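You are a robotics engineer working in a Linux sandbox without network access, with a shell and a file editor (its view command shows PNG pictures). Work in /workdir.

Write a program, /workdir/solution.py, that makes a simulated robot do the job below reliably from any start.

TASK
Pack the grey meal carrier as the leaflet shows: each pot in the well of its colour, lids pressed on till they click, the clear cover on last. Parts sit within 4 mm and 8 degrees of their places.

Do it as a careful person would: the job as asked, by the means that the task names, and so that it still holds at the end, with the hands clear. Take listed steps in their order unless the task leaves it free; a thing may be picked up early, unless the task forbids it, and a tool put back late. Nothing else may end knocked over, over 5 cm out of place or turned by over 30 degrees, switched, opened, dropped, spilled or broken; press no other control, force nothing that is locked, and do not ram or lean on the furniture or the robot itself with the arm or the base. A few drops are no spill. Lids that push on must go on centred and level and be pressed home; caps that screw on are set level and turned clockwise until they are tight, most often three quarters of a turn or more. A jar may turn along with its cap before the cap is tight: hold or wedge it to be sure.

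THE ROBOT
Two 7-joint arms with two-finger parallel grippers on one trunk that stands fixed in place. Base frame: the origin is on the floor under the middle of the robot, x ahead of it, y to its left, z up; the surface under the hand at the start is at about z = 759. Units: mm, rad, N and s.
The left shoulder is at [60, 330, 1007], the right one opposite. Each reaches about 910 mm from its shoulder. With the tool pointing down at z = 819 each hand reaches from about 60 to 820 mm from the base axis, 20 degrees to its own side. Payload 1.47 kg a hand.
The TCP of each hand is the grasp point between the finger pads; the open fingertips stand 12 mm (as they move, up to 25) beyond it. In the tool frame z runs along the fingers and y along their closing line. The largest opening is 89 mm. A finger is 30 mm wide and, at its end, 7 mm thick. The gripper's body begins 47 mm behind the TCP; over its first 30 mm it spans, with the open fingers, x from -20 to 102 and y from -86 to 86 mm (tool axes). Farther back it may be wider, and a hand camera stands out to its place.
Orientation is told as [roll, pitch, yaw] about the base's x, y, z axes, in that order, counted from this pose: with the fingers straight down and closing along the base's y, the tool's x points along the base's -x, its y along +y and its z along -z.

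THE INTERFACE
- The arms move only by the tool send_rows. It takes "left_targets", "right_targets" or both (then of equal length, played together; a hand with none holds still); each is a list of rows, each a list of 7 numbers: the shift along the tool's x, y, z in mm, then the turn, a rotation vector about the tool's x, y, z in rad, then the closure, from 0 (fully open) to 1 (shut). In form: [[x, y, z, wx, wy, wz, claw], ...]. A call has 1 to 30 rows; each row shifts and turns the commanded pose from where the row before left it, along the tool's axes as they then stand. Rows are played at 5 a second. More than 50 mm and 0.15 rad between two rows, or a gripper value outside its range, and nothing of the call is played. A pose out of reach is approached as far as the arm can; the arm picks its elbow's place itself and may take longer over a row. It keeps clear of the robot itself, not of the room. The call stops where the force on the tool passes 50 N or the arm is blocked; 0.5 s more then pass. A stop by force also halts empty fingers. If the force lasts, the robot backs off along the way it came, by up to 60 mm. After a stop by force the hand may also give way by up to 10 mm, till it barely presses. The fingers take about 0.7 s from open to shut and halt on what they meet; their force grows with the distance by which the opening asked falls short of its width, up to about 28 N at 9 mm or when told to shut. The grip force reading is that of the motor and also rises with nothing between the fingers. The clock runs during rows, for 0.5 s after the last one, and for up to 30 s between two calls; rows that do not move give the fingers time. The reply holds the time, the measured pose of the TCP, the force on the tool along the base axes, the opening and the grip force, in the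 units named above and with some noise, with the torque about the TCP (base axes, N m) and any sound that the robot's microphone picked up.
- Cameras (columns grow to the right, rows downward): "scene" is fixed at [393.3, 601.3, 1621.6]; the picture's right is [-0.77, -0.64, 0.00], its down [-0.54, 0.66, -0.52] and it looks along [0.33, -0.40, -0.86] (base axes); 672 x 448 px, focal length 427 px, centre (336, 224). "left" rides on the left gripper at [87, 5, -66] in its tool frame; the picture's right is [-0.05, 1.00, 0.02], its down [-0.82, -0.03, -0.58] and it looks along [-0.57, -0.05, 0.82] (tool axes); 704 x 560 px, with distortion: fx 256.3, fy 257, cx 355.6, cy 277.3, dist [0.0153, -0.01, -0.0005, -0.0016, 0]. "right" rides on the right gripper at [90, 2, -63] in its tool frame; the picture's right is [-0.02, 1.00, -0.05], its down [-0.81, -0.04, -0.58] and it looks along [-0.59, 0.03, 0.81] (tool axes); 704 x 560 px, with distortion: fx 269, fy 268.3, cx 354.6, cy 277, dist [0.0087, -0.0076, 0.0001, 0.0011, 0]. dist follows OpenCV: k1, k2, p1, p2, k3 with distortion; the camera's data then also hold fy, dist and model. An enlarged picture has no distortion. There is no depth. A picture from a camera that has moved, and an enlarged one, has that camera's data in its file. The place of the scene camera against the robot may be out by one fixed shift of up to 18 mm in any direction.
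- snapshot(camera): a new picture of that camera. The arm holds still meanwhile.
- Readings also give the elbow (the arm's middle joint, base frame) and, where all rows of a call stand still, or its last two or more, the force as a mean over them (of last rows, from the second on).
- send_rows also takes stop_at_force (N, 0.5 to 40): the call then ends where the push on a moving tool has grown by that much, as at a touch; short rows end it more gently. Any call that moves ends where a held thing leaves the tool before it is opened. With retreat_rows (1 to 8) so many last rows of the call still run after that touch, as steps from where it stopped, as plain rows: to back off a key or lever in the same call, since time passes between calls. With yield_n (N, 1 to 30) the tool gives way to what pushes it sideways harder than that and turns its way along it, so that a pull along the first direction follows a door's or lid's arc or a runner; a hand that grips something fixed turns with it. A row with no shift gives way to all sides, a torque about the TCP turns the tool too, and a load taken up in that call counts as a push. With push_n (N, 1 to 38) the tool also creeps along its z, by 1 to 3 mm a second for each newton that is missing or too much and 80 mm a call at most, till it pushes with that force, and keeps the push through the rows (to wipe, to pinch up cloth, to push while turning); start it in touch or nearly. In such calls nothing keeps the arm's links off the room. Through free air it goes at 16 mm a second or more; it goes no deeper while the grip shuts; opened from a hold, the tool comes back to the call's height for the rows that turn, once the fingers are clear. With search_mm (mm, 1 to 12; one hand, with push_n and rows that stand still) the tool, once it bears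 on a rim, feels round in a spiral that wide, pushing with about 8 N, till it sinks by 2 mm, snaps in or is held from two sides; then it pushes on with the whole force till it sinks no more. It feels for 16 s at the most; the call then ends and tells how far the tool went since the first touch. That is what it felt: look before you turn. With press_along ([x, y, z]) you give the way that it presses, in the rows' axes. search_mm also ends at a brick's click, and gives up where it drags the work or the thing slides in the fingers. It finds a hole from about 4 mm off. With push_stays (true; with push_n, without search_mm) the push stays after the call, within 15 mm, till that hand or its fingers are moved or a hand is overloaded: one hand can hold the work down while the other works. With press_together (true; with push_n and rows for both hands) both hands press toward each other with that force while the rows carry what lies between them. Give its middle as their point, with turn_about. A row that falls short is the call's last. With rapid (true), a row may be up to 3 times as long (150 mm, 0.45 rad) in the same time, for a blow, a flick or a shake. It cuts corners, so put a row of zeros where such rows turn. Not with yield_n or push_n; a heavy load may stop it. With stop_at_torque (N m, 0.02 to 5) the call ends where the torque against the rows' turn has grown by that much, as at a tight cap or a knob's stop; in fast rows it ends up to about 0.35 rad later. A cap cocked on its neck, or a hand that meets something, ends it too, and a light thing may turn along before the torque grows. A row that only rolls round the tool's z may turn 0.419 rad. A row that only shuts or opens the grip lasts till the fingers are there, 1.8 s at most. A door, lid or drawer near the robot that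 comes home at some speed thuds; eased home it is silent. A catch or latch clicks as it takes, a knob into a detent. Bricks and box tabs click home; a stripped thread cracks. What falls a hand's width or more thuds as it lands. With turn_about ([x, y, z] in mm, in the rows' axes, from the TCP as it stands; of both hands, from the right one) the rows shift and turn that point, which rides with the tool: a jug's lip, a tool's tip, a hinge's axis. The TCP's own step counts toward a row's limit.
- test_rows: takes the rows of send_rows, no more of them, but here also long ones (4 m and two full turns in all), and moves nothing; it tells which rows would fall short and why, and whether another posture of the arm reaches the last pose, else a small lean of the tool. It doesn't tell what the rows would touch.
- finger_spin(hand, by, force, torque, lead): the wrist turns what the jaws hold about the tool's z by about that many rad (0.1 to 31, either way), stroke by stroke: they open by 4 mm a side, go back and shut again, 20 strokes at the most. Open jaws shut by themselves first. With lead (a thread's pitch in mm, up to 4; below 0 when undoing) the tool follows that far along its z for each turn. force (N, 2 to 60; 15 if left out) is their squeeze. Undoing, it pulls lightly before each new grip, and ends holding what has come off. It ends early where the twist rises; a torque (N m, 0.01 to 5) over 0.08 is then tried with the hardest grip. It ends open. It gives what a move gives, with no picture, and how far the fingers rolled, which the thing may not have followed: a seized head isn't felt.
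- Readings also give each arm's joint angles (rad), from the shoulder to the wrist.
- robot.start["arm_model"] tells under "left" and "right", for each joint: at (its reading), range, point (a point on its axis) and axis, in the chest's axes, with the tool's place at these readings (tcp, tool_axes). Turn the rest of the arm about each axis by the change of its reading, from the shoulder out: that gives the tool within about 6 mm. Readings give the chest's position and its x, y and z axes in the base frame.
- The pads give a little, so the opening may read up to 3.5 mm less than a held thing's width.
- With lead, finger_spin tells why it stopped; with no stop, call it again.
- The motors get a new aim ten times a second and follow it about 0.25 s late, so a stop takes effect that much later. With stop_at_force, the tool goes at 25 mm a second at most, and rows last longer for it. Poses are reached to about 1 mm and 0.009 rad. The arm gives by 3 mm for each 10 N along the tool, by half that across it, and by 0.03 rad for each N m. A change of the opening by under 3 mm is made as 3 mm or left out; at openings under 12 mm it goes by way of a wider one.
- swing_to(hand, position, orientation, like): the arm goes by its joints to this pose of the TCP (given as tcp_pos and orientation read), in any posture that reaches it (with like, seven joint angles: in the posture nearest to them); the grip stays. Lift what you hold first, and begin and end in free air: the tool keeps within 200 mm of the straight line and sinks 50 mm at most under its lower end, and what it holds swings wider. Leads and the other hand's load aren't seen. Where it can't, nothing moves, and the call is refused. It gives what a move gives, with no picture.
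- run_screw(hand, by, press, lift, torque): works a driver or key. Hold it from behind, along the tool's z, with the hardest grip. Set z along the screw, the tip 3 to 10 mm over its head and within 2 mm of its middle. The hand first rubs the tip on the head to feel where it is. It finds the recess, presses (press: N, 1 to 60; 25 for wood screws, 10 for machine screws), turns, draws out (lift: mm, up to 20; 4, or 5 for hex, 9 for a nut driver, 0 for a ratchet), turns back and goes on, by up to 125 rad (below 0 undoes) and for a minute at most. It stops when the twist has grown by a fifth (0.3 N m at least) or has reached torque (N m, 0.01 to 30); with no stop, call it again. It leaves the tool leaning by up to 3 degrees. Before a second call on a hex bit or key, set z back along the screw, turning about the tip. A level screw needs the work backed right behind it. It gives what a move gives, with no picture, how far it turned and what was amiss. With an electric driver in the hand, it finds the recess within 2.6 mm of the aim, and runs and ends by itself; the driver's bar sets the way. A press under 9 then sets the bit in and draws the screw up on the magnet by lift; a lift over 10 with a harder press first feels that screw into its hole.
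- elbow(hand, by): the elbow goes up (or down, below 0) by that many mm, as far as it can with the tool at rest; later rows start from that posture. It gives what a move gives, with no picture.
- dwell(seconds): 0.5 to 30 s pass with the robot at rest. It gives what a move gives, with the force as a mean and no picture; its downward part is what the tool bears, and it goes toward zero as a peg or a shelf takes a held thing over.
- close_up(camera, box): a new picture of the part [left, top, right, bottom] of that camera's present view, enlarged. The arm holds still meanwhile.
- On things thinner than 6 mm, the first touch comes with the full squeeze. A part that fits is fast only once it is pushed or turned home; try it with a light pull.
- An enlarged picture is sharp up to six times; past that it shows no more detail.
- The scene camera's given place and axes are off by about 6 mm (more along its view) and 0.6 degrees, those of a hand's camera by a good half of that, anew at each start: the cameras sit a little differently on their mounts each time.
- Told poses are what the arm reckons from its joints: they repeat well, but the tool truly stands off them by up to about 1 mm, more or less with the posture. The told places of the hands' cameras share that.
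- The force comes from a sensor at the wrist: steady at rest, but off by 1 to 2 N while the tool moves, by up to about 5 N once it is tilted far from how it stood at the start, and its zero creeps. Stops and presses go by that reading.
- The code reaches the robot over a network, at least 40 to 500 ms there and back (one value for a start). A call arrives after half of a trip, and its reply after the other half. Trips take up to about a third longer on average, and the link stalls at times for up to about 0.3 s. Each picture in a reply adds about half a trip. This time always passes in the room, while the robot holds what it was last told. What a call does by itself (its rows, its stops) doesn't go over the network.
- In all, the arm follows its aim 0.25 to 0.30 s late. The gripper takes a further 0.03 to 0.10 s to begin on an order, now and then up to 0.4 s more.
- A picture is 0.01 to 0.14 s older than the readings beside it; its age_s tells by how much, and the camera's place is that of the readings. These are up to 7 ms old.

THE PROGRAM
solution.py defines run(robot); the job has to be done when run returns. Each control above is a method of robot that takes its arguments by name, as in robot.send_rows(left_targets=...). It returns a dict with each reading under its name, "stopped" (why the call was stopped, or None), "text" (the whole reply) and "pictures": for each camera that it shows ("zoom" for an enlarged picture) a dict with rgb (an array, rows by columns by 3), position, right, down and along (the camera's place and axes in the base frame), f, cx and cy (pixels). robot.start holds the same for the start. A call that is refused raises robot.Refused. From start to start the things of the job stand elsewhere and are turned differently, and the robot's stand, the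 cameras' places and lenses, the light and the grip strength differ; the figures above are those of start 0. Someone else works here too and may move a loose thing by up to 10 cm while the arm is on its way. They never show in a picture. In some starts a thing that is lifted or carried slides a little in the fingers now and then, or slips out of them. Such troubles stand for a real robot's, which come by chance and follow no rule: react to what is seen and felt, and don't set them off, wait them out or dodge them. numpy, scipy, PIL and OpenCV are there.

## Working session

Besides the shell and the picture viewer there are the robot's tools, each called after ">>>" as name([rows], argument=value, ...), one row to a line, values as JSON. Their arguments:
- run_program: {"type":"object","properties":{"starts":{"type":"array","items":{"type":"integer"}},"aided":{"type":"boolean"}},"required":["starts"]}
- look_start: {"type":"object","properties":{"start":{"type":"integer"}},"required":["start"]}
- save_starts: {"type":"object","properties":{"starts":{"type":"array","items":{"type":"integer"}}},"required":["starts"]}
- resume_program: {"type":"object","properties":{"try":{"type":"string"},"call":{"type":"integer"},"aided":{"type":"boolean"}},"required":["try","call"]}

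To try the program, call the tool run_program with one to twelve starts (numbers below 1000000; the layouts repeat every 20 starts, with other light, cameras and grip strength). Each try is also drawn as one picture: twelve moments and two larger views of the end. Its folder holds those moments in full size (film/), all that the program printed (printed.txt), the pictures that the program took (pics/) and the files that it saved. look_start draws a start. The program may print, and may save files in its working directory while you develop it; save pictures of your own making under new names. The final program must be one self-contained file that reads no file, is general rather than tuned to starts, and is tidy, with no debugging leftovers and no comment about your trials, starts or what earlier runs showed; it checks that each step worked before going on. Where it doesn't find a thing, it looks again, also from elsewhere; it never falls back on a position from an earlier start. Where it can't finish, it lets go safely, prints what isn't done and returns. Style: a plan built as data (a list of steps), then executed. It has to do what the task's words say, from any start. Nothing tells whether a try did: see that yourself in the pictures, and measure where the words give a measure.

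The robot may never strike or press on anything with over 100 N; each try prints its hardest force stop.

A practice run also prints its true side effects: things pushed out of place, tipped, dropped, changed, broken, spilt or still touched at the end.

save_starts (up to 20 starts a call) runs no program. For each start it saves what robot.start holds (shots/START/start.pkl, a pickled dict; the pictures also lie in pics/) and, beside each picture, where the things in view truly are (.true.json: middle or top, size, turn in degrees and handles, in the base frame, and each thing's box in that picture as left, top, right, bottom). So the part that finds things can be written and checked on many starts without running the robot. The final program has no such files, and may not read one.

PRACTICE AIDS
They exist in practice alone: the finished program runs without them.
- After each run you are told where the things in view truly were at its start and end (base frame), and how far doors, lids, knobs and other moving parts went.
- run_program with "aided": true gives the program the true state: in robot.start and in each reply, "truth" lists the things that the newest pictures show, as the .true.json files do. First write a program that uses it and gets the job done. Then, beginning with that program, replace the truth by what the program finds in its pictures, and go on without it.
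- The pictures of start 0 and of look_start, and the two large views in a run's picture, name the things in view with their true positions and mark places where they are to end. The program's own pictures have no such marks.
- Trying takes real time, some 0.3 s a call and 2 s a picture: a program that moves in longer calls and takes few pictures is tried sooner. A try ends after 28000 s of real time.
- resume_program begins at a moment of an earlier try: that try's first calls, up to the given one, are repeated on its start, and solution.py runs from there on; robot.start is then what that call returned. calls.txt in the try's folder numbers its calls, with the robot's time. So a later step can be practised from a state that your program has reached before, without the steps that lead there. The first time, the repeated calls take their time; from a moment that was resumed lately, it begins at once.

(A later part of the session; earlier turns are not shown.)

```bash
cd /workdir && cat src/e_grips.py src/f_route.py
```

```text
# ---------------------------------------------------------------- choosing grips

TILTS = range(0, 61, 5)
PLAY = 12.0
RUN_UP = 35.0
HEADROOM = 13.0
RELAY_COST = 22.0
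BETWEEN_ARMS = (540.0, 40.0)


@cache
def hand_points(width):
    """Points all over the hand in the tool frame."""
    clouds = []
    for low, high in hand_boxes(width):
        marks = [np.linspace(a, b, 2 + int((b - a) / (8 if high[2] > -20 else 16))) for a, b in zip(low, high)]
        clouds.append(np.stack(np.meshgrid(*marks), axis=-1).reshape(-1, 3))
    return np.vstack(clouds)


@cache
def hand_corners(width):
    boxes = hand_boxes(width)
    return (boxes[:, :1] + CORNERS * (boxes[:, 1:] - boxes[:, :1])).reshape(-1, 3)


def stances(thing):
    """The turns about its own axis that leave the thing looking the same."""
    count = 24 if thing.kind.shape.is_round else 2
    return np.array([upright((0, 0, 0), 2 * math.pi * index / count) for index in range(count)])


def pinch(thing, turn, width, tilt, depth):
    """The tool's pose in the thing's frame for a grip that reaches `depth` below its top, or None."""
    under_top = min(5.0, depth / 3)
    aside = 7.0 * min(tilt / 0.25, 1.0) if depth < 12 else 0.0
    behind_tip = min((depth - under_top - (15 - aside) * math.sin(tilt)) / math.cos(tilt), 28.0)
    if behind_tip < (1.0 if depth < 12 else 6.0):
        return None
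    contact = tool_pose((0, 0, thing.size[2] - under_top), turn, tilt)
    return contact @ frame(None, (aside, 0, behind_tip - fingertip(width)))


def free_pinches(thing):
    """The ways to pinch the thing from any side, as (cost, width, the tool's pose in the thing's frame)."""
    part, foot = thing.kind.shape.handle(thing.scale)
    half, unit = np.array(part.size) * thing.scale / 2, np.eye(3)
    pad = np.array(list(product(np.linspace(-13, 13, 7), [0.0], np.linspace(-34, -2, 9))))
    for across in ((1,) if part.is_round else np.flatnonzero(2 * half < WIDEST - 15)):
        width = 2 * half[across]
        for angle, sign in product(np.radians(range(0, 360, 10)), (1, -1)):
            y, z = sign * unit[across], turned(angle * unit[across]) @ unit[across - 1]
            axes = np.column_stack([np.cross(y, z), y, z])
            broad, _, long = half @ np.abs(axes)
            for aside, depth in product(np.arange(-48, 49, 8.0), np.arange(8, 60, 4.0)):
                tip = axes @ [aside, 0, depth - long]
                touching = pad @ axes.T + tip
                touching = touching[np.all(np.abs(touching) < half, axis=1)]
                if abs(aside) < broad and len(touching) >= 12:
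                    lever = touching.mean(axis=0)
                    if not part.is_round or touching[:, 0].min() < -3 and touching[:, 0].max() > 3:
                        cost = 400 / len(touching) + np.linalg.norm(lever) / 4
                        yield cost, width, frame(axes, foot + half * UP + tip - fingertip(width) * z)


def above(tool, height, thing=None, hold=None):
    """The tool's pose straight over this one at which the hand and its load just clear the height."""
    points = hand_corners(0.0)
    if thing is not None:
        points = np.vstack([points, thing.at(hold).shell])
    return shifted(tool, (height - apply(tool, points)[:, 2].min()) * UP)


def clearance(points, things):
    """How near the points come to the things, of those points that don't pass over them."""
    gaps = [thing.distance(points[points[:, 2] < thing.top + 2.5]) for thing in things]
    return np.concatenate([[99.0], *gaps]).min()


class Relief:
    """How high things stand on the worktop, with a margin round each."""
    CELL, MARGIN, ORIGIN = 4.0, 16.0, np.array([0.0, -900.0])

    def __init__(self, things, floor):
        self.heights = np.full((450, 300), floor, np.float32)
        for thing in sorted(things, key=lambda thing: thing.top):
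            cv2.fillConvexPoly(self.heights, cv2.convexHull(self.cells(thing.shell)), thing.top)
        reach = 2 * round(self.MARGIN / self.CELL) + 1
        self.heights = cv2.dilate(self.heights, cv2.getStructuringElement(cv2.MORPH_ELLIPSE, (reach, reach)))

    def cells(self, points):
        cells = np.round((points[:, :2] - self.ORIGIN) / self.CELL)
        return np.clip(cells, 0, np.array(self.heights.shape[::-1]) - 1).astype(np.int32)

    def lift(self, points):
        """How far the points have to be raised to pass over everything."""
        return (self.heights[tuple(self.cells(points).T[::-1])] + HEADROOM - points[:, 2]).max()

    def over(self, poses, points):
        """The tool's poses, each at the height at which its points clear what comes, with gentle slopes between."""
        heights = maximum_filter1d([pose[2, 3] + self.lift(apply(pose, points)) for pose in poses], 3)
        apart = np.abs(np.subtract.outer(np.arange(len(poses)), np.arange(len(poses))))
        heights = (heights - 25.0 * apart).max(axis=1)
        return [shifted(pose, (height - pose[2, 3]) * UP) for pose, height in zip(poses, heights)]


@dataclass
class Carry:
    """How one hand takes a thing from where it stands to a goal."""
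    hand: Hand
    width: float
    grip: np.ndarray            # the tool's pose in the thing's frame
    goal: np.ndarray
    cost: float
    start: np.ndarray = None    # the stance in which the thing is taken
    finish: np.ndarray = None   # the stance in which it is set down


@dataclass
class Place:
    """Where a thing belongs: `offset` from the foot of its host, and how deep it is sunk there."""
    host: Thing
    offset: np.ndarray
    sunk: float = 0.0

    @property
    def pose(self):
        return self.host.pose @ frame(None, self.offset)


def grip_depth(thing, sunk):
    """How far the fingers may reach down from the thing's top when it is sunk that deep."""
    if thing.kind is COVER:
        return Cover.HANDLE.size[2] * thing.scale - 3
    if thing.kind is LID:
        return thing.size[2] - 1.5
    return min(thing.size[2] - sunk - 4, 34.0)


@dataclass
class Planner:
    """Chooses hands and grips for moving one thing among the others. `worktop` is the outline of the safe area."""
    hands: list
    others: list
    worktop: np.ndarray
    floor: float
    ceiling: float

    def stance(self, hand, thing, poses, grip, cloud):
        """Of the thing's poses, the one in which the hand holds it most easily, as (cost, index)."""
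        near = [other for other in self.others if other.distance(thing.at(poses[0]).middle) < 190]
        options = []
        for index, pose in enumerate(poses):
            tool = pose @ grip
            spin = abs(hand.spin(tool))
            if spin < 2.0:
                spare = min(hand.arm.spare_reach(at) for at in (tool, above(tool, self.ceiling, thing, inverse(grip))))
                if spare > 4:
                    options.append((4 * spin ** 2 + max(30 - spare, 0) ** 2 / 40, index))
        choice = math.inf, 0
        for cost, index in sorted(options):
            if cost < choice[0]:
                room = clearance(apply(poses[index] @ grip, cloud), near)
                if room > 3.0:
                    choice = min(choice, (cost + max(14 - room, 0) ** 2 / 4, index))
        return choice

    def carry(self, thing, goal, sunk=0.0, limit=math.inf, rough=False):
        """The easiest carry of the thing to the goal, or None if none costs less than the limit.

        A rough carry, which needs no exact turn at its goal, may take a box by its corners."""
        best, shape, turns = None, thing.kind.shape, stances(thing)
        ways = [(0.0, *way) for way in shape.sides(thing.scale)]
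        ways += [(45.0, *way) for way in shape.diagonals(thing.scale) if rough]
        for tilt, (risk, turn, width) in product(TILTS, ways):
            grip = pinch(thing, turn, width, math.radians(tilt), grip_depth(thing, sunk))
            if grip is None:
                continue
            cloud = hand_points(width + PLAY)
            for hand in self.hands:
                cost = risk + tilt ** 2 / 40 + (0 if rough else 3 * max(tilt - 25, 0))
                if cost < limit:
                    extra, finish = self.stance(hand, thing, goal @ turns, grip, cloud)
                    cost += extra
                if cost < limit:
                    extra, start = self.stance(hand, thing, thing.pose @ turns, grip, cloud)
                    cost += extra
                if cost < limit:
                    best, limit = Carry(hand, width, grip, goal, cost, turns[start], turns[finish]), cost
        return best

    def free_spots(self, thing):
        """Free places on the worktop for the thing, those first that suit both arms."""
        x, y = np.meshgrid(np.arange(480.0, 800.0, 15.0), np.arange(-250.0, 500.0, 15.0))
        points = np.c_[x.ravel(), y.ravel(), np.full(x.size, self.floor)]
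        points = points[[cv2.pointPolygonTest(self.worktop, tuple(point[:2]), False) > 0 for point in points]]
        room = np.min([other.distance(points + 5 * UP) for other in self.others], axis=0)
        room -= np.hypot(*thing.size[:2]) / 2
        cost = np.maximum(30 - room, 0) ** 2 / 10 + np.linalg.norm(points[:, :2] - BETWEEN_ARMS, axis=1) / 10
        spots = []
        for index in np.argsort(cost):
            if room[index] > 3 and all(np.linalg.norm(points[index] - spot) > 35 for spot in spots):
                spots.append(points[index])
        return spots[:8]

    def stages(self, thing, yaw):
        """Poses in which the thing could stand for a while, as (cost, pose)."""
        turns = [0.0] if thing.kind.shape.is_round else np.radians([0, 45, 90, 135])
        return [(RELAY_COST + 2 * rank, upright(spot, yaw + turn))
                for rank, spot in enumerate(self.free_spots(thing)) for turn in turns]

    def route(self, thing, place):
        """The carries that bring the thing to its place: one, or two by way of a free spot on the worktop."""
        direct = self.carry(thing, place.pose, place.sunk)
        route, limit = ([direct], direct.cost) if direct else ([], math.inf)
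        if thing.kind is COVER or limit < RELAY_COST + 5:
            return route
        for cost, stage in self.stages(thing, yaw_of(place.pose)):
            second = self.carry(thing.at(stage), place.pose, place.sunk, limit - cost)
            first = second and self.carry(thing, stage, limit=limit - cost - second.cost, rough=True)
            if first:
                route, limit = [first, second], cost + first.cost + second.cost
        return route

    def aside(self, thing):
        """A carry of the thing to any free spot away from where it stands, or None."""
        carries = (self.carry(thing, stage, rough=True) for _, stage in self.stages(thing, 0.0)
                   if np.linalg.norm(stage[:3, 3] - thing.position) > 100)
        return next(filter(None, carries), None)

    def righting(self, thing):
        """A carry that stands a fallen thing up on a free spot, or else lays it there on a side that helps."""
        rests = [[np.eye(3)]]
        if thing.kind in PACKETS:
            sides = [np.array([1.0, 0, 0])] + ([np.array([0, 1.0, 0])] if thing.size[1] < WIDEST - 15 else [])
            rests.append([turned(sign * math.pi / 2 * axis) for axis in sides for sign in (1, -1)])
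        pinches = list(free_pinches(thing))
        for rotations in rests:
            options = []
            for rotation in rotations:
                body = thing.at(frame(rotation))
                rest = frame(rotation, [*-body.middle[:2], -body.shell[:, 2].min()])
                for cost, width, grip in pinches:
                    start, end = shifted(thing.pose @ grip, -self.floor * UP), rest @ grip
                    if min(-start[2, 2], -end[2, 2]) > 0.45 and abs(end[2, 1]) < 0.1:
                        corners = np.vstack([hand_corners(width), hand_corners(width + PLAY)])
                        if min(apply(tool, corners)[:, 2].min() for tool in (start, end)) > 3:
                            options.append((cost + 15 * (2 + start[2, 2] + end[2, 2]), width, grip, rest))
            carry = self.first_righting(thing, sorted(options, key=lambda option: option[0]))
            if carry:
                return carry
        return None

    def first_righting(self, thing, options):
        """The best of the first few options that an arm can carry out."""
        spots, found = self.free_spots(thing)[:4], []
        for (cost, width, grip, rest), hand in product(options, self.hands):
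            cloud = hand_points(width + PLAY)
            cost += self.stance(hand, thing, [thing.pose], grip, np.vstack([cloud, cloud - RUN_UP * UP]))[0]
            if cost == math.inf or hand.arm.posture(thing.pose @ grip) is None:
                continue
            for spot in spots:
                goals = [upright(spot, yaw) @ rest for yaw in np.radians(range(0, 360, 20))]
                extra, index = self.stance(hand, thing, goals, grip, cloud)
                if extra < math.inf and hand.arm.posture(goals[index] @ grip) is not None:
                    found.append(Carry(hand, width, grip, goals[index], cost + extra))
                    break
            if len(found) == 20:
                break
        return min(found, key=lambda carry: carry.cost, default=None)
```

```bash
cd /workdir && head -c 29000 src/g_packer.py
```

```text
# ---------------------------------------------------------------- the job

NOMINAL_TOP = 759.0
WHOLE_TOP = ((440, 1020), (-420, 700))
OVERVIEWS = {"left": ((570, 400, 0), (560, 140, -15)), "right": ((590, -200, 0), (620, -20, 20))}
CARRIER_VIEWS = {"left": ((-50, 20, 130, -10, 30), (-30, -30, 150, -100, 10), (-30, 50, 150, 80, 10)),
                 "right": ((-70, -80, 150, 40, 35),)}
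HAUNTS = ((580, -120), (800, -130), (560, 130), (800, 120), (580, 380), (780, 400))
PARKED = {"left": (430, 430, 0), "right": (430, -430, 0)}
LOOSE = (COLD_PACK, COVER, OATCAKES, *POTS, JUICE, LID, LID, LID, LID)
STANDING = (3.0, 3.0, 0.3, 0, 0, 0.1)
LYING = (5.0, 5.0, 5.0, 0.2, 0.2, 0.2)
LEDGE = 30.0
LID_SKIRT = 6.0
ATTEMPTS = 6


def view_pose(x, y, heading, height=1000.0, tilt=35.0):
    return tool_pose((x, y, height), math.radians(heading), math.radians(tilt))


def around(position, radius):
    return tuple((middle - radius, middle + radius) for middle in position[:2])


def level(tool):
    """An upright frame at the tool, with x along its heading."""
    return upright(tool[:3, 3], heading_of(tool))


def jumps_around(step):
    return [step * np.array([x, y, 0]) for x in (0, -1, 1) for y in (0, -1, 1)]


class CarrierMoved(Trouble):
    """The carrier does not show where it was."""


@dataclass
class Step:
    title: str
    skill: object
    thing: Thing
    place: Place


class Packer:
    def __init__(self, robot):
        self.hands = [Hand(robot, name) for name in HANDS]
        self.things, self.wells = [], {}
        self.carrier = self.worktop = self.busy = None

    # ------------------------------------------------------------ getting about

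    @property
    def floor(self):
        return self.carrier.position[2]

    @property
    def ceiling(self):
        """The height over which nothing is in the way."""
        if self.carrier is None:
            return NOMINAL_TOP + 120
        held = [hand.load for hand in self.hands]
        return HEADROOM + max([self.floor + COVER.shape.size[2] * self.carrier.scale] +
                              [thing.top for thing in self.things if thing not in held])

    @property
    def loose(self):
        """What is neither packed nor held."""
        return [thing for thing in self.besides(self.carrier, *(hand.load for hand in self.hands)) if not thing.packed]

    def besides(self, *things):
        return [other for other in self.things if other not in things]

    def rise(self, hand):
        clear = above(hand.aim, self.ceiling)
        if clear[2, 3] > hand.aim[2, 3] + 3:
            hand.move(clear, 25.0)

    def park(self, hand):
        self.travel(hand, view_pose(*PARKED[hand.name], tilt=20.0))
        self.busy = None

    def travel(self, hand, goal):
        """Go over everything to the goal, or to the free air straight above it."""
        if self.busy not in (None, hand):
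            self.park(self.busy)
        self.busy = hand
        if not hand.ready:
            return hand.swing(goal)
        if hand.load is not None:
            return self.convey(hand, goal)
        self.rise(hand)
        hand.asked = WIDEST
        hand.move(max(goal, above(goal, self.ceiling), key=lambda pose: pose[2, 3]))

    def convey(self, hand, goal):
        """Lift the load and carry it to just above the goal, no higher than the things on the way call for."""
        points = np.vstack([hand_points(hand.width), hand.load.at(hand.hold).shell])
        way = [hand.aim] + hand.path(shifted(goal, (hand.aim[2, 3] - goal[2, 3]) * UP), 22.0)
        way = Relief(self.besides(hand.load), self.floor).over(way, points)
        hand.move(way[0], 15.0)
        hand.follow(way[1:])

    def look_from(self, hand, pose):
        self.travel(hand, pose)
        return hand.look()

    def overview(self, hand):
        return [self.look_from(hand, view_pose(*view)) for view in OVERVIEWS[hand.name]]

    # ------------------------------------------------------------ finding things

    def survey(self):
        """Find the carrier, calibrate both cameras on it, and find all the loose things."""
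        left, right = self.hands
        self.park(right)
        pictures = self.overview(left)
        self.carrier = self.find_carrier(left, pictures)
        self.things = [self.carrier]
        self.carrier = self.things[0] = self.calibrate(left, pictures, (3, 3, 3, 0.02, 0.02))
        self.wells = self.read_wells(pictures)
        more = self.overview(right)[::-1]
        self.calibrate(right, more, (0.7, 0.7, 0.7, 0.002, 1e-5))
        for kind in LOOSE:
            found = self.search(kind, pictures + more, WHOLE_TOP, self.things)
            self.things.append(found or Thing(kind, upright([*HAUNTS[0], self.floor]), self.carrier.scale))
            if not found:
                self.hunt(self.things[-1])
        self.worktop = cv2.convexHull(np.float32([thing.position[:2] for thing in self.things]))

    def find_carrier(self, hand, pictures):
        for retry in (None, (600, 270, -10), (600, 30, -20)):
            if retry:
                pictures.append(self.look_from(hand, view_pose(*retry)))
            guesses = [candidates(CARRIER, scale, NOMINAL_TOP, pictures[-1:], around(pictures[-1].camera[:3, 3], 280))[0]
                       for scale in (0.9, 0.94, 0.98, 1.02)]
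            for _, guess in sorted(guesses, key=lambda guess: -guess[0])[:2]:
                _, carrier, result = calibrate(pictures, guess, (8, 8, 8, 0.05, 0.04))
                if result.agreeing > 0.75:
                    return carrier
        raise Trouble("the carrier was not found")

    def calibrate(self, hand, pictures, spreads):
        x, y, z = self.carrier.position
        views = [view_pose(x + dx, y + dy, heading, z + dz, tilt) for dx, dy, dz, heading, tilt in CARRIER_VIEWS[hand.name]]
        close = [self.look_from(hand, view) for view in views if hand.arm.spare_reach(view) > 5]
        hand.mount, carrier, result = calibrate(pictures + close, self.carrier, spreads)
        log('calib', hand.name, len(close), result.agreeing, carrier.position, carrier.scale)  #DEV
        if result.agreeing < 0.7:
            raise Trouble(f"the {hand.name} camera could not be calibrated on the carrier")
        for picture in pictures:
            picture.mount = hand.mount
        return carrier

    def read_wells(self, pictures):
        """Which well belongs to which pot, by the colours of the rings."""
        scale, match = self.carrier.scale, np.zeros((len(POTS), len(WELLS)))
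        for column, well in enumerate(WELLS):
            ring = circle((WELL_RADIUS + RING_RADIUS) / 2 * scale, self.carrier.size[2], np.array(well) * scale)
            for picture in pictures:
                pixels = picture.project(apply(self.carrier.pose, ring.points))
                match[:, column] += [picture.sample(picture.colour(kind), pixels).mean() for kind in POTS]
        log('wells', match)  #DEV
        return {POTS[row]: WELLS[column] for row, column in zip(*linear_sum_assignment(-match))}

    def search(self, kind, pictures, area, others):
        """A thing of this kind that stands in the area and is none of the others, or None."""
        for score, guess in candidates(kind, self.carrier.scale, self.floor, pictures, area, others, 3):
            found, result = refine(guess, pictures, STANDING, (5, 3, 2), others)
            apart = all(other.distance(found.position + 4 * UP) > 0.3 * min(found.size[:2]) or other.packed
                        for other in others)
            log('search', kind.name, score, result.agreeing, result.seen, apart, found.position)  #DEV
            if score > 0.35 and result.agreeing > 0.55 and result.seen > 25 and apart:
                return found
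        return None

    def look_around(self, spot):
        """Pictures of a spot on the worktop from three sides."""
        hand = self.hands[0 if spot[1] > 0 else 1]
        bearing, pictures = hand.arm.bearing(spot), []
        for back, aside, turn in ((135, 0, 0), (45, 95, -0.6), (45, -95, 0.6)):
            position = np.array([*spot[:2], self.floor + 130]) + turned(bearing * UP) @ [-back, aside, 0]
            view = tool_pose(position, bearing + turn, 0.6)
            while hand.arm.spare_reach(view) < 20:
                view = shifted(view, turned(bearing * UP) @ [-10, 0, 0])
            pictures.append(self.look_from(hand, view))
        return pictures

    def make_out(self, thing, pictures, area):
        """The thing's pose in the area, however it lies and on whatever, or None."""
        others, kind, found = self.besides(thing), thing.kind, []
        levels = (0, FLOOR, CARRIER.shape.size[2]) + ((FLOOR + POT.size[2],) if kind in (LID, COVER) else ())
        guesses = fallen_candidates(thing, self.floor, pictures, area, others)
        for height in levels:
            guesses += candidates(kind, thing.scale, self.floor + height * thing.scale, pictures, area, others, 2)
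        for _, guess in guesses:
            seen, result = refine(guess, pictures, LYING, (12, 9, 6, 4, 3, 2, 2), others, frame(None, guess.middle))
            apart = all(np.linalg.norm(other.middle - seen.middle) > 8 for other in others)
            if apart and result.seen > 60 and seen.shell[:, 2].min() > self.floor - 6:
                found.append((result.agreeing, seen))
        agreeing, seen = max(found, key=lambda pair: pair[0], default=(0, None))
        log('make_out', kind.name, np.sort([pair[0] for pair in found])[::-1][:6] * 10, seen and (seen.middle.round(), round(seen.shell[:, 2].min() - self.floor, 1), round(math.degrees(math.acos(min(seen.pose[2, 2], 1)))), err(seen)))  #DEV
        if agreeing < 0.6:
            return None
        pose = title_up(seen, pictures) if kind in PACKETS else seen.pose
        if thing.at(pose).is_upright:
            return upright(pose[:3, 3], yaw_of(pose))
        if kind.shape.is_round:
            return pose @ upright((0, 0, 0), math.atan2(pose[2, 1], pose[2, 0]))
        return pose

    def hunt(self, thing):
        """Look for a thing from one place after another, beginning where it was last seen."""
        last = thing.middle[:2]
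        for spot in [last] + sorted(HAUNTS, key=lambda haunt: np.linalg.norm(haunt - last)):
            pose = self.make_out(thing, self.look_around(spot), around(spot, 170))
            if pose is not None:
                thing.pose = pose
                return
        raise Trouble(f"the {thing.kind.name} was not found")

    def review(self, picture, wanted=None):
        """Check on the loose things in the picture; tell whether all are still about where they were."""
        unchanged = True
        for thing in [thing for thing in self.loose if thing.is_upright]:
            others = self.besides(thing)
            seen, result = track(thing, picture, STANDING, jumps_around(5.0), others)
            if thing is wanted or result.agreeing < 0.55 and result.seen > 35: log('review', thing.kind.name, result.agreeing, result.seen, seen.position - thing.position, err(seen))  #DEV
            if result.seen < 35 and thing is not wanted:
                continue
            if result.agreeing < 0.55 or result.seen < 20:
                seen = self.search(thing.kind, [picture], around(thing.position, 200), others)
                if seen is None and thing is wanted:
                    self.hunt(thing)
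                    return False
            if seen is not None:
                turn = 0 if thing.kind.shape.is_round else wrap(yaw_of(seen.pose) - yaw_of(thing.pose))
                moved = np.linalg.norm(seen.position - thing.position) > 6 or abs(turn) > 0.15
                if moved or thing is wanted:
                    thing.pose = seen.pose
                if moved: log('MOVED', thing.kind.name, result.agreeing, result.seen, err(seen))  #DEV
                unchanged &= not moved
        return unchanged

    def note_carrier(self, pose):
        """Note the carrier's pose; what is packed goes along with it."""
        change = pose @ inverse(self.carrier.pose)
        for thing in self.things:
            if thing.packed:
                thing.pose = change @ thing.pose
        self.carrier.pose = pose

    def sees_carrier(self, picture):
        """Tell whether the picture shows the carrier about where it was, and note its exact pose."""
        others = [thing for thing in self.besides(self.carrier) if thing.kind is not COVER]
        seen, result = track(self.carrier, picture, (2, 2, 0.4, 0, 0, 0.02), jumps_around(4.0), others)
        log('carrier', result.agreeing, result.seen, seen.position - self.carrier.position, math.degrees(yaw_of(seen.pose) - yaw_of(self.carrier.pose)), err(seen))  #DEV
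        if result.agreeing > 0.5:
            self.note_carrier(seen.pose)
        return result.agreeing > 0.5

    def regain_carrier(self):
        """Look for the carrier from one place after another."""
        last = self.carrier.pose
        x, y, z = last[:3, 3]
        for dx, dy in ((-80, 0), (-60, 90), (-60, -90)):
            picture = self.look_from(self.hands[0], view_pose(x + dx, y + dy, -10, z + 200))
            guesses = candidates(CARRIER, self.carrier.scale, z, [picture], around((x, y), 300), count=3)
            for pose in [last] + [guess.pose for _, guess in guesses]:
                self.note_carrier(pose)
                if self.sees_carrier(picture):
                    return
            self.note_carrier(last)
        raise Trouble("the carrier was not found again")

    def measure_hold(self, hand, picture):
        """Note how far the load has slid down or tipped in the fingers; tell whether it could be made out."""
        thing = hand.load
        thing.pose = picture.tool @ hand.hold
        slides = [-down * UP for down in np.arange(0, min(thing.size[2], 26), 2.5)]
        seen, result = track(thing, picture, (0.7, 0.3, 1.5, 0.003, 0.02, 0.003), slides, pivot=level(picture.tool))
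        change = np.linalg.norm(seen.shell - thing.shell, axis=1).max()
        log('hold', result.agreeing, result.seen, 'CHANGED' if change > 1.2 else '', seen.position - thing.position, math.degrees(result.values[4]), err(thing), err(seen))  #DEV
        if result.agreeing > 0.4 and change > 1.2:
            thing.pose, hand.hold = seen.pose, inverse(picture.tool) @ seen.pose
        return result.agreeing > 0.4

    # ------------------------------------------------------------ taking and carrying

    def grasp(self, hand, thing, tool, width):
        """Go down with the fingers to the tool's pose and close them on the thing."""
        if hand.lower(tool, 7.0, 4.0) and hand.tool[2, 3] > tool[2, 3] + 2:
            raise Trouble(f"the fingers met something on their way down to the {thing.kind.name}")
        hand.set_jaws(max(width - thing.kind.squeeze, 0))
        picture = hand.look()
        pivot = level(picture.tool)
        seen, result = track(thing, picture, (1.5, 1.0, 0.4, 0.003, 0.003, 0.02),
                             [along * pivot[:3, 0] for along in (-8, -5, -2, 0, 2, 5, 8)], pivot=pivot)
        log('grip', width, hand.width, hand.squeeze, result.agreeing, result.seen, seen.position - thing.position, err(seen))  #DEV
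        gripped = hand.squeeze > 4 and abs(hand.width - width + 1.5) < 5 and result.agreeing > 0.4
        centred = np.linalg.norm(seen.position - thing.position) < 5
        if gripped and (result.agreeing > 0.75 or not centred):
            thing.pose = seen.pose
        if not (gripped and centred):
            hand.set_jaws(width + PLAY)
            raise Trouble(f"the fingers missed the {thing.kind.name}")
        hand.load, hand.hold, hand.origin = thing, inverse(picture.tool) @ thing.pose, thing.pose

    def take(self, thing, carry):
        """Take the thing up; tell False if the look before it shows that something has been moved."""
        hand = carry.hand
        if not self.review(self.look_from(hand, thing.pose @ carry.start @ carry.grip), thing):
            return False
        thing.pose = thing.pose @ carry.start
        tool = thing.pose @ carry.grip
        hand.asked = carry.width + PLAY
        hand.move(above(tool, self.ceiling))
        self.grasp(hand, thing, tool, carry.width)
        return True

    def set_down(self, hand, pose):
        """Stand the load on what is under this pose."""
        thing = hand.load
        picture = self.look_from(hand, pose @ inverse(hand.hold))
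        self.measure_hold(hand, picture)
        self.review(picture)
        tool = pose @ inverse(hand.hold)
        hand.move(above(tool, self.ceiling, thing, hand.hold))
        height = hand.touch_down(tool, 10)
        log('down', height, hand.force)  #DEV
        if height > 9:
            raise Trouble(f"something is in the way where the {thing.kind.name} was to stand")
        self.release(hand)
        thing.pose = pose

    def release(self, hand):
        hand.let_go(min(hand.width + PLAY, WIDEST))
        self.rise(hand)

    def planner(self, *moved):
        return Planner(self.hands, self.besides(*moved), self.worktop, self.floor, self.ceiling)

    def make_room(self, thing, place):
        """Set aside a neighbour that keeps the hands from the thing."""
        nearest = sorted(self.loose, key=lambda other: other.distance(thing.position))
        for other in nearest[1:4]:
            if other.kind is not COVER and self.planner(thing, other).route(thing, place):
                carry = self.planner(other).aside(other)
                log('ASIDE', other.kind.name, carry and (carry.hand.name, carry.cost, carry.goal[:2, 3]))  #DEV
                if carry:
                    if self.take(other, carry):
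                        self.set_down(carry.hand, carry.goal @ carry.finish)
                    return
        raise Trouble(f"no hand can get at the {thing.kind.name}")

    def stand_up(self, thing):
        """Take up a thing that has fallen over and set it down upright, or a turn nearer to that."""
        carry = self.planner(thing).righting(thing)
        log('RIGHTING', carry and (carry.hand.name, carry.width, carry.cost, (thing.pose @ carry.grip)[2, :3].round(2), (carry.goal @ carry.grip)[2, :3].round(2), carry.goal[2, :3].round()))  #DEV
        if carry is None:
            raise Trouble(f"no hand can get at the fallen {thing.kind.name}")
        hand, tool = carry.hand, thing.pose @ carry.grip
        run_up = tool @ frame(None, -RUN_UP * UP)
        self.travel(hand, run_up)
        hand.set_jaws(carry.width + PLAY)
        if hand.lower(run_up, 7.0, 4.0):
            raise Trouble(f"the hand met something on its way down to the {thing.kind.name}")
        self.grasp(hand, thing, tool, carry.width)
        self.set_down(hand, carry.goal)
        self.hunt(thing)

    def bring(self, thing, place):
        """Bring the thing over its place; return the hand and the stance in which the thing is to go in."""
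        for _ in range(8):
            if not thing.is_upright:
                self.stand_up(thing)
                continue
            route = self.planner(thing).route(thing, place)
            log('route', thing.kind.name, [(c.hand.name, round(math.degrees(tilt_of(c.grip))), round(c.cost)) for c in route], [c.goal[:2, 3].round() for c in route])  #DEV
            if not route:
                self.make_room(thing, place)
            elif self.take(thing, route[0]):
                hand, finish = route[0].hand, route[0].finish
                if len(route) == 1:
                    self.travel(hand, place.pose @ finish @ inverse(hand.hold))
                    return hand, finish
                self.set_down(hand, route[0].goal @ finish)
        raise Trouble(f"the {thing.kind.name} could not be taken up")

    def line_up(self, hand, place, stance, height):
        """Hold the load this high over its place, by one picture of both; return the tool's pose for the place."""
        picture = hand.look()
        if not self.measure_hold(hand, picture):
            raise Trouble(f"the {hand.load.kind.name} does not sit in the fingers as it should")
        if not self.sees_carrier(picture):
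            raise CarrierMoved("the carrier is not where it was")
        tool = place.pose @ stance @ inverse(hand.hold)
        hand.move(shifted(tool, height * UP), 15.0)
        return tool

    def inspect(self, hand, thing, place):
        """Look at a thing that has just been let go in its place."""
        picture = hand.look()
        self.sees_carrier(picture)
        others = [] if thing.kind is COVER else self.besides(thing)
        seen, result = track(thing, picture, (1.5, 1.5, 0.5, 0.005, 0.005, 0.03), jumps_around(2.0), others)
        offset = apply(inverse(place.pose), seen.position)
        log('inspect', result.agreeing, result.seen, offset, np.degrees(result.values[3:]), err(seen))  #DEV
        thing.pose = upright(seen.position, yaw_of(seen.pose))
        return result.agreeing > 0.4 and np.linalg.norm(offset) < 4.5

    # ------------------------------------------------------------ the steps

    def seat(self, thing, place):
        """Lower a thing into its well or pocket, or the cover onto its ledge, until it rests there."""
        hand, stance = self.bring(thing, place)
        clear = place.sunk + 6 if thing.kind is not COVER else self.ceiling - place.pose[2, 3]
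        for attempt in range(4):
            tool = self.line_up(hand, place, stance, clear)
            height = hand.touch_down(tool, 11, place.sunk + 6)
            log('seat', height, hand.tool[:3, 3] - tool[:3, 3], hand.force)  #DEV
            if attempt and height > place.sunk / 2:
                hand.press(9, search_mm=3)
                height = hand.touch_down(shifted(hand.aim, (tool[2, 3] - hand.aim[2, 3]) * UP), 11, place.sunk)
                log('felt', height, hand.tool[:3, 3] - tool[:3, 3], hand.force)  #DEV
            if -10.5 < height < place.sunk / 2:
                break
            log('JAM')  #DEV
            hand.move(shifted(hand.aim, (tool[2, 3] + clear + 4 - hand.aim[2, 3]) * UP), 10.0)
        else:
            raise Trouble(f"the {thing.kind.name} did not go home")
        self.release(hand)
        thing.pose = place.pose @ stance
        if not self.inspect(hand, thing, place):
            raise Trouble(f"the {thing.kind.name} does not sit in its place")

    def cap(self, lid, place):
        """Press a lid onto a pot until it clicks."""
        hand, stance = self.bring(lid, place)
        tool = self.line_up(hand, place, stance, 11)
        hand.clicked = False
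        hand.touch_down(tool, 4, 11)
        log('touch', tool[:3, 3], hand.tool[:3, 3] - tool[:3, 3], hand.force)  #DEV
        if not hand.clicked:
            hand.press(20)
        self.release(hand)
        lid.pose = place.pose
        self.inspect(hand, lid, place)
        if not hand.clicked:
            self.press_home(hand, lid)
        log('CLICK', hand.clicked)  #DEV
        if not hand.clicked:
            raise Trouble("the lid did not click")

    def press_home(self, hand, lid):
        """Push on the middle of a lid with the shut fingertips, harder than a grip on its rim can."""
        tool = tool_pose(lid.position + lid.size * UP, heading_of(hand.aim), tilt_of(hand.aim))
        tool = tool @ frame(None, (0, 0, -fingertip(0)))
        hand.asked = 0.0
        hand.move(shifted(tool, 12 * UP), 15.0)
        hand.touch_down(tool, 8, 12)
        log('touch', tool[:3, 3], hand.tool[:3, 3] - tool[:3, 3], hand.force)  #DEV
        for force in (28, 38):
            if not hand.clicked:
                hand.press(force)
        self.rise(hand)

    def plan(self):
        """The leaflet's steps."""
        carrier, scale = self.carrier, self.carrier.scale

        def of(*kinds):
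            return sorted((thing for thing in self.things if thing.kind in kinds), key=lambda thing: thing.position[0])

        def within(middle, height=FLOOR):
            return Place(carrier, np.array([*middle, height]) * scale, carrier.size[2] - height * scale)

        def pocket(kind):
            return Step(f"{kind.name} into the carrier", self.seat, of(kind)[0], within(POCKETS[kind.name][0]))

        def rim(pot):
            return Place(pot, (pot.size[2] - LID_SKIRT * scale) * UP)

        pots = of(*POTS)
        return [pocket(COLD_PACK),
                *[Step(f"{pot.kind.name} into its well", self.seat, pot, within(self.wells[pot.kind])) for pot in pots],
                *[Step(f"lid onto the {pot.kind.name}", self.cap, lid, rim(pot)) for lid, pot in zip(of(LID), pots)],
                pocket(JUICE),
                pocket(OATCAKES),
                Step("cover onto the carrier", self.seat, of(COVER)[0], within((0, 0), LEDGE))]

    def recover(self, thing, trouble):
        """Get the hand free and empty, and find what has strayed, ready for another try."""
        hand = self.busy
        if hand.load is not None:
            self.set_down(hand, hand.origin)
        if isinstance(trouble, CarrierMoved):
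            self.regain_carrier()
        elif isinstance(trouble, Slipped):
            log('SLIP', trouble.thing.position - [0, 0, self.floor], hand.origin[:2, 3])  #DEV
            self.hunt(trouble.thing)
        else:
            self.hunt(thing)

    def execute(self, step):
        """Do one step, with further tries where it does not work out."""
        trouble = None
        for _ in range(ATTEMPTS):
            try:
                if trouble:
                    self.recover(step.thing, trouble)
                step.skill(step.thing, step.place)
                step.thing.packed = True
                return
            except Trouble as latest:
                log('TROUBLE', latest)  #DEV
                trouble = latest
        raise trouble

    def withdraw(self):
        """Put back what is still held and take the hand clear."""
        hand = self.busy
        if hand.load is not None:
            with suppress(Trouble):
                self.set_down(hand, hand.origin)
        with suppress(Trouble):
            if hand.load is not None:
                hand.lower(above(hand.aim, self.floor, hand.load, hand.hold), 5.0, 4.0)
                self.release(hand)
        with suppress(Trouble):
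            self.park(hand)


def run(robot):
    packer, steps = Packer(robot), []
    try:
        packer.survey()
        steps = packer.plan()
        for step in steps:
            log('=====', step.title)  #DEV
            packer.execute(step)
    except Trouble as trouble:
        undone = [step.title for step in steps if not step.thing.packed] or ["all of the packing"]
        print(f"Stopped because {trouble}. Not done: {'; '.join(undone)}.")
    finally:
        packer.withdraw()
```

```bash
cd /workdir && cat src/z_dev.py; cat t21.py; cat t12.py; cat ed.py; cat dv.py v.py; cat t19.py; ls runs | tail -30
```

```text
import pickle, time
def log(*a):
    def f(x):
        if isinstance(x, (float, np.floating)): return '%.2f' % x
        if isinstance(x, np.ndarray): return '[' + ' '.join('%.1f' % v for v in x.ravel()) + ']'
        return str(x)
    LOG.write(' '.join(f(x) for x in a) + '\n'); LOG.flush()
NAMES={'cold pack':'cold pack','juice':'apple juice brick','oatcakes':'oatcake packet','lid':'portion lid','cover':'carrier cover','carrier':'meal carrier'}
def truth(t):
    c=apply(t.pose,t.size*UP/2); L=[x for x in (SHOTS[-1]['truth'] or []) if x['name']==NAMES.get(t.kind.name,'portion pot')]
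    return min(L,key=lambda x:np.linalg.norm(c-x['centre'])) if L else None
def err(t):
    x=truth(t)
    if not x: return ''
    e=apply(t.pose,t.size*UP/2)-x['centre']; y='' if t.kind.shape.is_round else ' y%.1f'%math.degrees(wrap(yaw_of(t.pose)-math.radians(x['yaw']),math.pi))
    return '<%.1f %.1f %.1f%s t%d>'%(*e,y,x['tilt'])
KNOWN = ('clock', 'left_', 'right_', 'chest', 'left joints', 'right joints')
class Spy:
    def __init__(self, robot): self.robot = robot; self.start = robot.start; self.Refused = robot.Refused; self.n = 0
    def __getattr__(self, name):
        def call(**k):
            r = getattr(self.robot, name)(**k); self.n += 1
            extra = [l for l in r['text'].split('\n') if not l.startswith(KNOWN)] if name != 'snapshot' else []
            extra = [l.replace('the force on the tool changed by as much as was asked; the commanded pose now lies on the row\'s line, as far along as the tool got', 'touch') for l in extra]
            if extra: log('   #%d' % self.n, name, r.get('clock'), extra)
            if name == 'snapshot':
                LOG.write('#%d ' % self.n)
                p = PACKER[0]; h = p.hands[HANDS.index(k['camera'])]
                SHOTS.append(dict(n=self.n, hand=h.name, told=h.told_mount, mount=h.mount, width=h.width, hold=h.hold if h.load is not None else None,
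                                  things=[(t.kind.name, t.pose.copy(), t.scale, t.packed, t is h.load) for t in p.things], truth=r.get('truth')))
                pickle.dump(SHOTS, open('shots.pkl', 'wb'))
            return r
        return call
_run, _init, PACKER, SHOTS = run, Packer.__init__, [], []
def init(self, robot): _init(self, robot); PACKER.append(self)
Packer.__init__ = init
def run(robot):
    global LOG
    LOG = open('log.txt', 'w'); t0 = time.time()
    try: _run(Spy(robot))
    except Exception:
        import traceback; log(traceback.format_exc()); print('EXC', traceback.format_exc().strip().split('\n')[-1])
    log('real', time.time() - t0, 'cpu', time.process_time())

DROP = float('DROPRATE')
if DROP:
    _follow, DROPPED = Hand.follow, set()
    def follow(self, poses):
        global RNG
        RNG = globals().get('RNG') or np.random.default_rng(int(time.time()))
        t = self.load
        if t is not None and len(poses) > 4 and id(t) not in DROPPED:
            DROPPED.add(id(t))
            if RNG.random() < DROP:
                k = int(RNG.integers(1, len(poses) - 1)); up = RNG.uniform(0, 25); self.load = None
                w = self.asked; rows = []
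                for i, pose in enumerate(poses[:k + 2]):
                    pose = shifted(pose, up * min(1, (i + 1) / 2) * UP); step, self.aim = inverse(self.aim) @ pose, pose
                    rows.append([*step[:3, 3].tolist(), *rotvec_of(step[:3, :3]).tolist(), float(1 - (w if i < k else self.width + 5) / WIDEST)])
                self.order(self.robot.send_rows, **{self.name + "_targets": rows}); self.asked = self.width; self.aim = self.tool
                t.pose = self.tool @ self.hold; log('TESTDROP', k, len(poses))
                raise Slipped(t)
        _follow(self, poses)
    Hand.follow = follow
from t12 import *
P=world(8)
for kind,rot,pos in ((COLD_PACK,[0,.8,0],[535,324,8]),(COLD_PACK,[0,1.5708,0],[490,324,11]),(COLD_PACK,[1.5708,0,0],[500,324,60]),(JUICE,[0,1.5708,0],[760,-160,18]),(OATCAKES,[0,-1.5708,0],[760,-160,14]),(POTS[0],[0,1.5708,0],[600,-160,25]),(LID,[0,-.6,0],[545,250,17]),(COVER,[0,.2,0],[620,450,30]),(JUICE,[3.1416,0,0],[600,-160,64])):
    t=[t for t in P.things if t.kind is kind][0]; old=t.pose; t.pose=frame(turned(rot),np.array(pos)+P.floor*UP); t0=time.time()
    c=P.planner(t).righting(t); print(kind.name,'low %.1f'%(t.shell[:,2].min()-P.floor),c and (c.hand.name,round(c.width),round(c.cost),(t.pose@c.grip)[2,:3].round(2),(c.goal@c.grip)[2,:3].round(2),c.goal[2,:3].round(),c.goal[:2,3].round()),'%.1fs'%(time.time()-t0)); t.pose=old
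from dv import *
from dev0 import truth, start
KN={'meal carrier':CARRIER,'cold pack':COLD_PACK,'apple juice brick':JUICE,'oatcake packet':OATCAKES,'portion lid':LID,'carrier cover':COVER}
def world(i):
    tr=truth(i); s=[t for t in tr if t['name']=='meal carrier'][0]['size'][0]/290; T=[]; k=0
    for t in tr:
        if t['name']=='leaflet': continue
        if t['name']=='portion pot': kind=POTS[(3,2,1,0)[k]]; k+=1
        else: kind=KN[t['name']]
        T.append(Thing(kind,upright([*t['centre'][:2],t['foot_top_z'][0]],math.radians(t['yaw'])),s))
    P=Packer(types.SimpleNamespace(start=start(i))); P.things=T; P.carrier=[t for t in T if t.kind is CARRIER][0]
    P.worktop=cv2.convexHull(np.float32([t.position[:2] for t in T])); P.wells=dict(zip(POTS[::-1],WELLS))
    return P
def one(i):
    P=world(i); txt=''; t0=time.time()
    for st in P.plan():
        t=st.thing; r=P.planner(t).route(t,st.place)
        if len(r)!=1 or r[0].cost>45: txt+=t.kind.name[:3]+':'+('+'.join('%s%d(%d)'%(c.hand.name[0],round(math.degrees(tilt_of(c.grip))),c.cost) for c in r) or 'NONE')+' '
        t.pose=st.place.pose; t.packed=True
    return '%d %s %.0fs'%(i,txt,time.time()-t0)
if __name__=='__main__':
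    import multiprocessing as mp
    for l in mp.Pool(4).map(one,range(20)): print(l)
def sub(f,*pairs):
    s=open('/workdir/src/'+f).read()
    for a,b in zip(pairs[::2],pairs[1::2]):
        assert a in s,a
        s=s.replace(a,b)
    open('/workdir/src/'+f,'w').write(s)
def between(f,a,b,new):
    s=open('/workdir/src/'+f).read(); i=s.index(a); j=s.index(b,i) if b else len(s)
    open('/workdir/src/'+f,'w').write(s[:i]+new+s[j:])
import pickle, glob, json, sys, time, types
exec(''.join(open(f).read() for f in sorted(glob.glob('/workdir/src/[a-h]_*.py'))))
from mont import mont
from dev0 import load
np.set_printoptions(suppress=True,linewidth=200,precision=2)
def log(*a): print(*a)
KINDS={k.name:k for k in (CARRIER,*LOOSE)}
def shots(run): return {s['n']:s for s in pickle.load(open(f'/workdir/runs/{run}/shots.pkl','rb'))}
def shot(run,n,S=None):
    S=S or shots(run); s=S[n]
    files=[f for f in sorted(glob.glob(f'/workdir/runs/{run}/pics/*.png')) if '/000_' not in f]
    p=Picture(load(files[sorted(S).index(n)][:-4]),s['told'],s['mount'],s['width'])
    T=[Thing(KINDS[a],b,c,d) for a,b,c,d,e in s['things']]
    held=[t for t,x in zip(T,s['things']) if x[4]]
    if held: held[0].pose=p.tool@s['hold']
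    return p,T,(held[0] if held else None)
def draw(p,things=(),k=1):
    im=cv2.resize(np.clip(p.rgb,0,255).astype(np.uint8)[:,:,::-1],None,fx=k,fy=k,interpolation=cv2.INTER_CUBIC)
    for t in things:
        e=t.kind.shape.edges(apply(inverse(t.pose),p.camera[:3,3]),t.scale); P=apply(t.pose,e.points)
        ok=(p.sample(p.free,p.project(P))>2)&~p.hidden(P,[o for o in things if o is not t and o.kind is not COVER])
        for q in p.project(P[ok]): cv2.circle(im,tuple(np.round((q+.5)*k-.5).astype(int)),1 if k>1.4 else 0,(255,0,255),-1)
    return im
def crop(im,c,w,h):
    M=np.float32([[1,0,w/2-c[0]],[0,1,h/2-c[1]]]); return cv2.warpAffine(im,M,(w,h))
if __name__=='__main__':
    run=sys.argv[1]; k=float(sys.argv[2]); w,h=map(int,sys.argv[3].split('x')); ims=[]
    for n in sys.argv[4:]:
        p,T,held=shot(run,int(n)); ims.append(crop(draw(p,T,k),np.array([352,280])*k,w,h))
    mont(ims,'tmp/a.png',min(len(ims),max(1,1600//w)),1)
from dv import *
k=float(sys.argv[1]); w,h=map(int,sys.argv[2].split('x')); cy=int(sys.argv[3]); ims=[]
for a in sys.argv[4:]:
    run,n=a.split(':'); r,s=run.split('_'); p,T,held=shot(f'{int(r):03d}_start{s}',int(n)); ims.append(crop(draw(p,T,k),np.array([352,cy])*k,w,h))
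mont(ims,'tmp/a.png',min(len(ims),max(1,1600//w)),1)
from dv import *
def packer_of(run,n=None):
    S=shots(run); s=S[n or max(S)]; st=int(run.split('start')[1])%20
    P=Packer(types.SimpleNamespace(start=pickle.load(open(f'shots/{st}/start.pkl','rb'))))
    P.things=[Thing(KINDS[a],b,c,d) for a,b,c,d,e in s['things']]; P.carrier=P.things[0]
    first=[x for x in S.values() if len(x['things'])==13][0]
    P.worktop=cv2.convexHull(np.float32([t[1][:2,3] for t in first['things']])); P.wells=dict(zip(POTS,WELLS))
    return P
if __name__=='__main__':
    P=packer_of('012_start1'); j=[t for t in P.things if t.kind is JUICE][0]; h=P.hands[1]
    print(j.position,np.degrees(yaw_of(j.pose)),P.ceiling-P.floor)
    for turn,width in j.kind.shape.sides(j.scale)+j.kind.shape.diagonals(j.scale):
        for tilt in TILTS[4:]:
            g=pinch(j,turn,width,tilt,32)
            if g is None: continue
            for s in stances(j):
                tool=j.pose@s@g
                if abs(h.spin(tool))<1.5: print('%.0f %.0f spin %.0f'%(width,math.degrees(tilt),math.degrees(h.spin(tool))),'%.0f %.0f'%(h.arm.spare_reach(tool),h.arm.spare_reach(above(tool,P.ceiling,j,inverse(g)))),'%.1f'%clearance(apply(tool,hand_points(width+PLAY)),P.besides(j)),end=' | ')
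        print()
007_start0
008_start0
009_start0
010_start0
010_start1
010_start2
010_start3
011_start0
011_start1
011_start2
011_start4
011_start5
011_start6
011_start7
011_start8
012_start0
012_start1
012_start2
012_start4
012_start5
012_start6
013_start0
014_start1
014_start11
014_start13
014_start18
014_start19
014_start7
014_start8
014_start9
```

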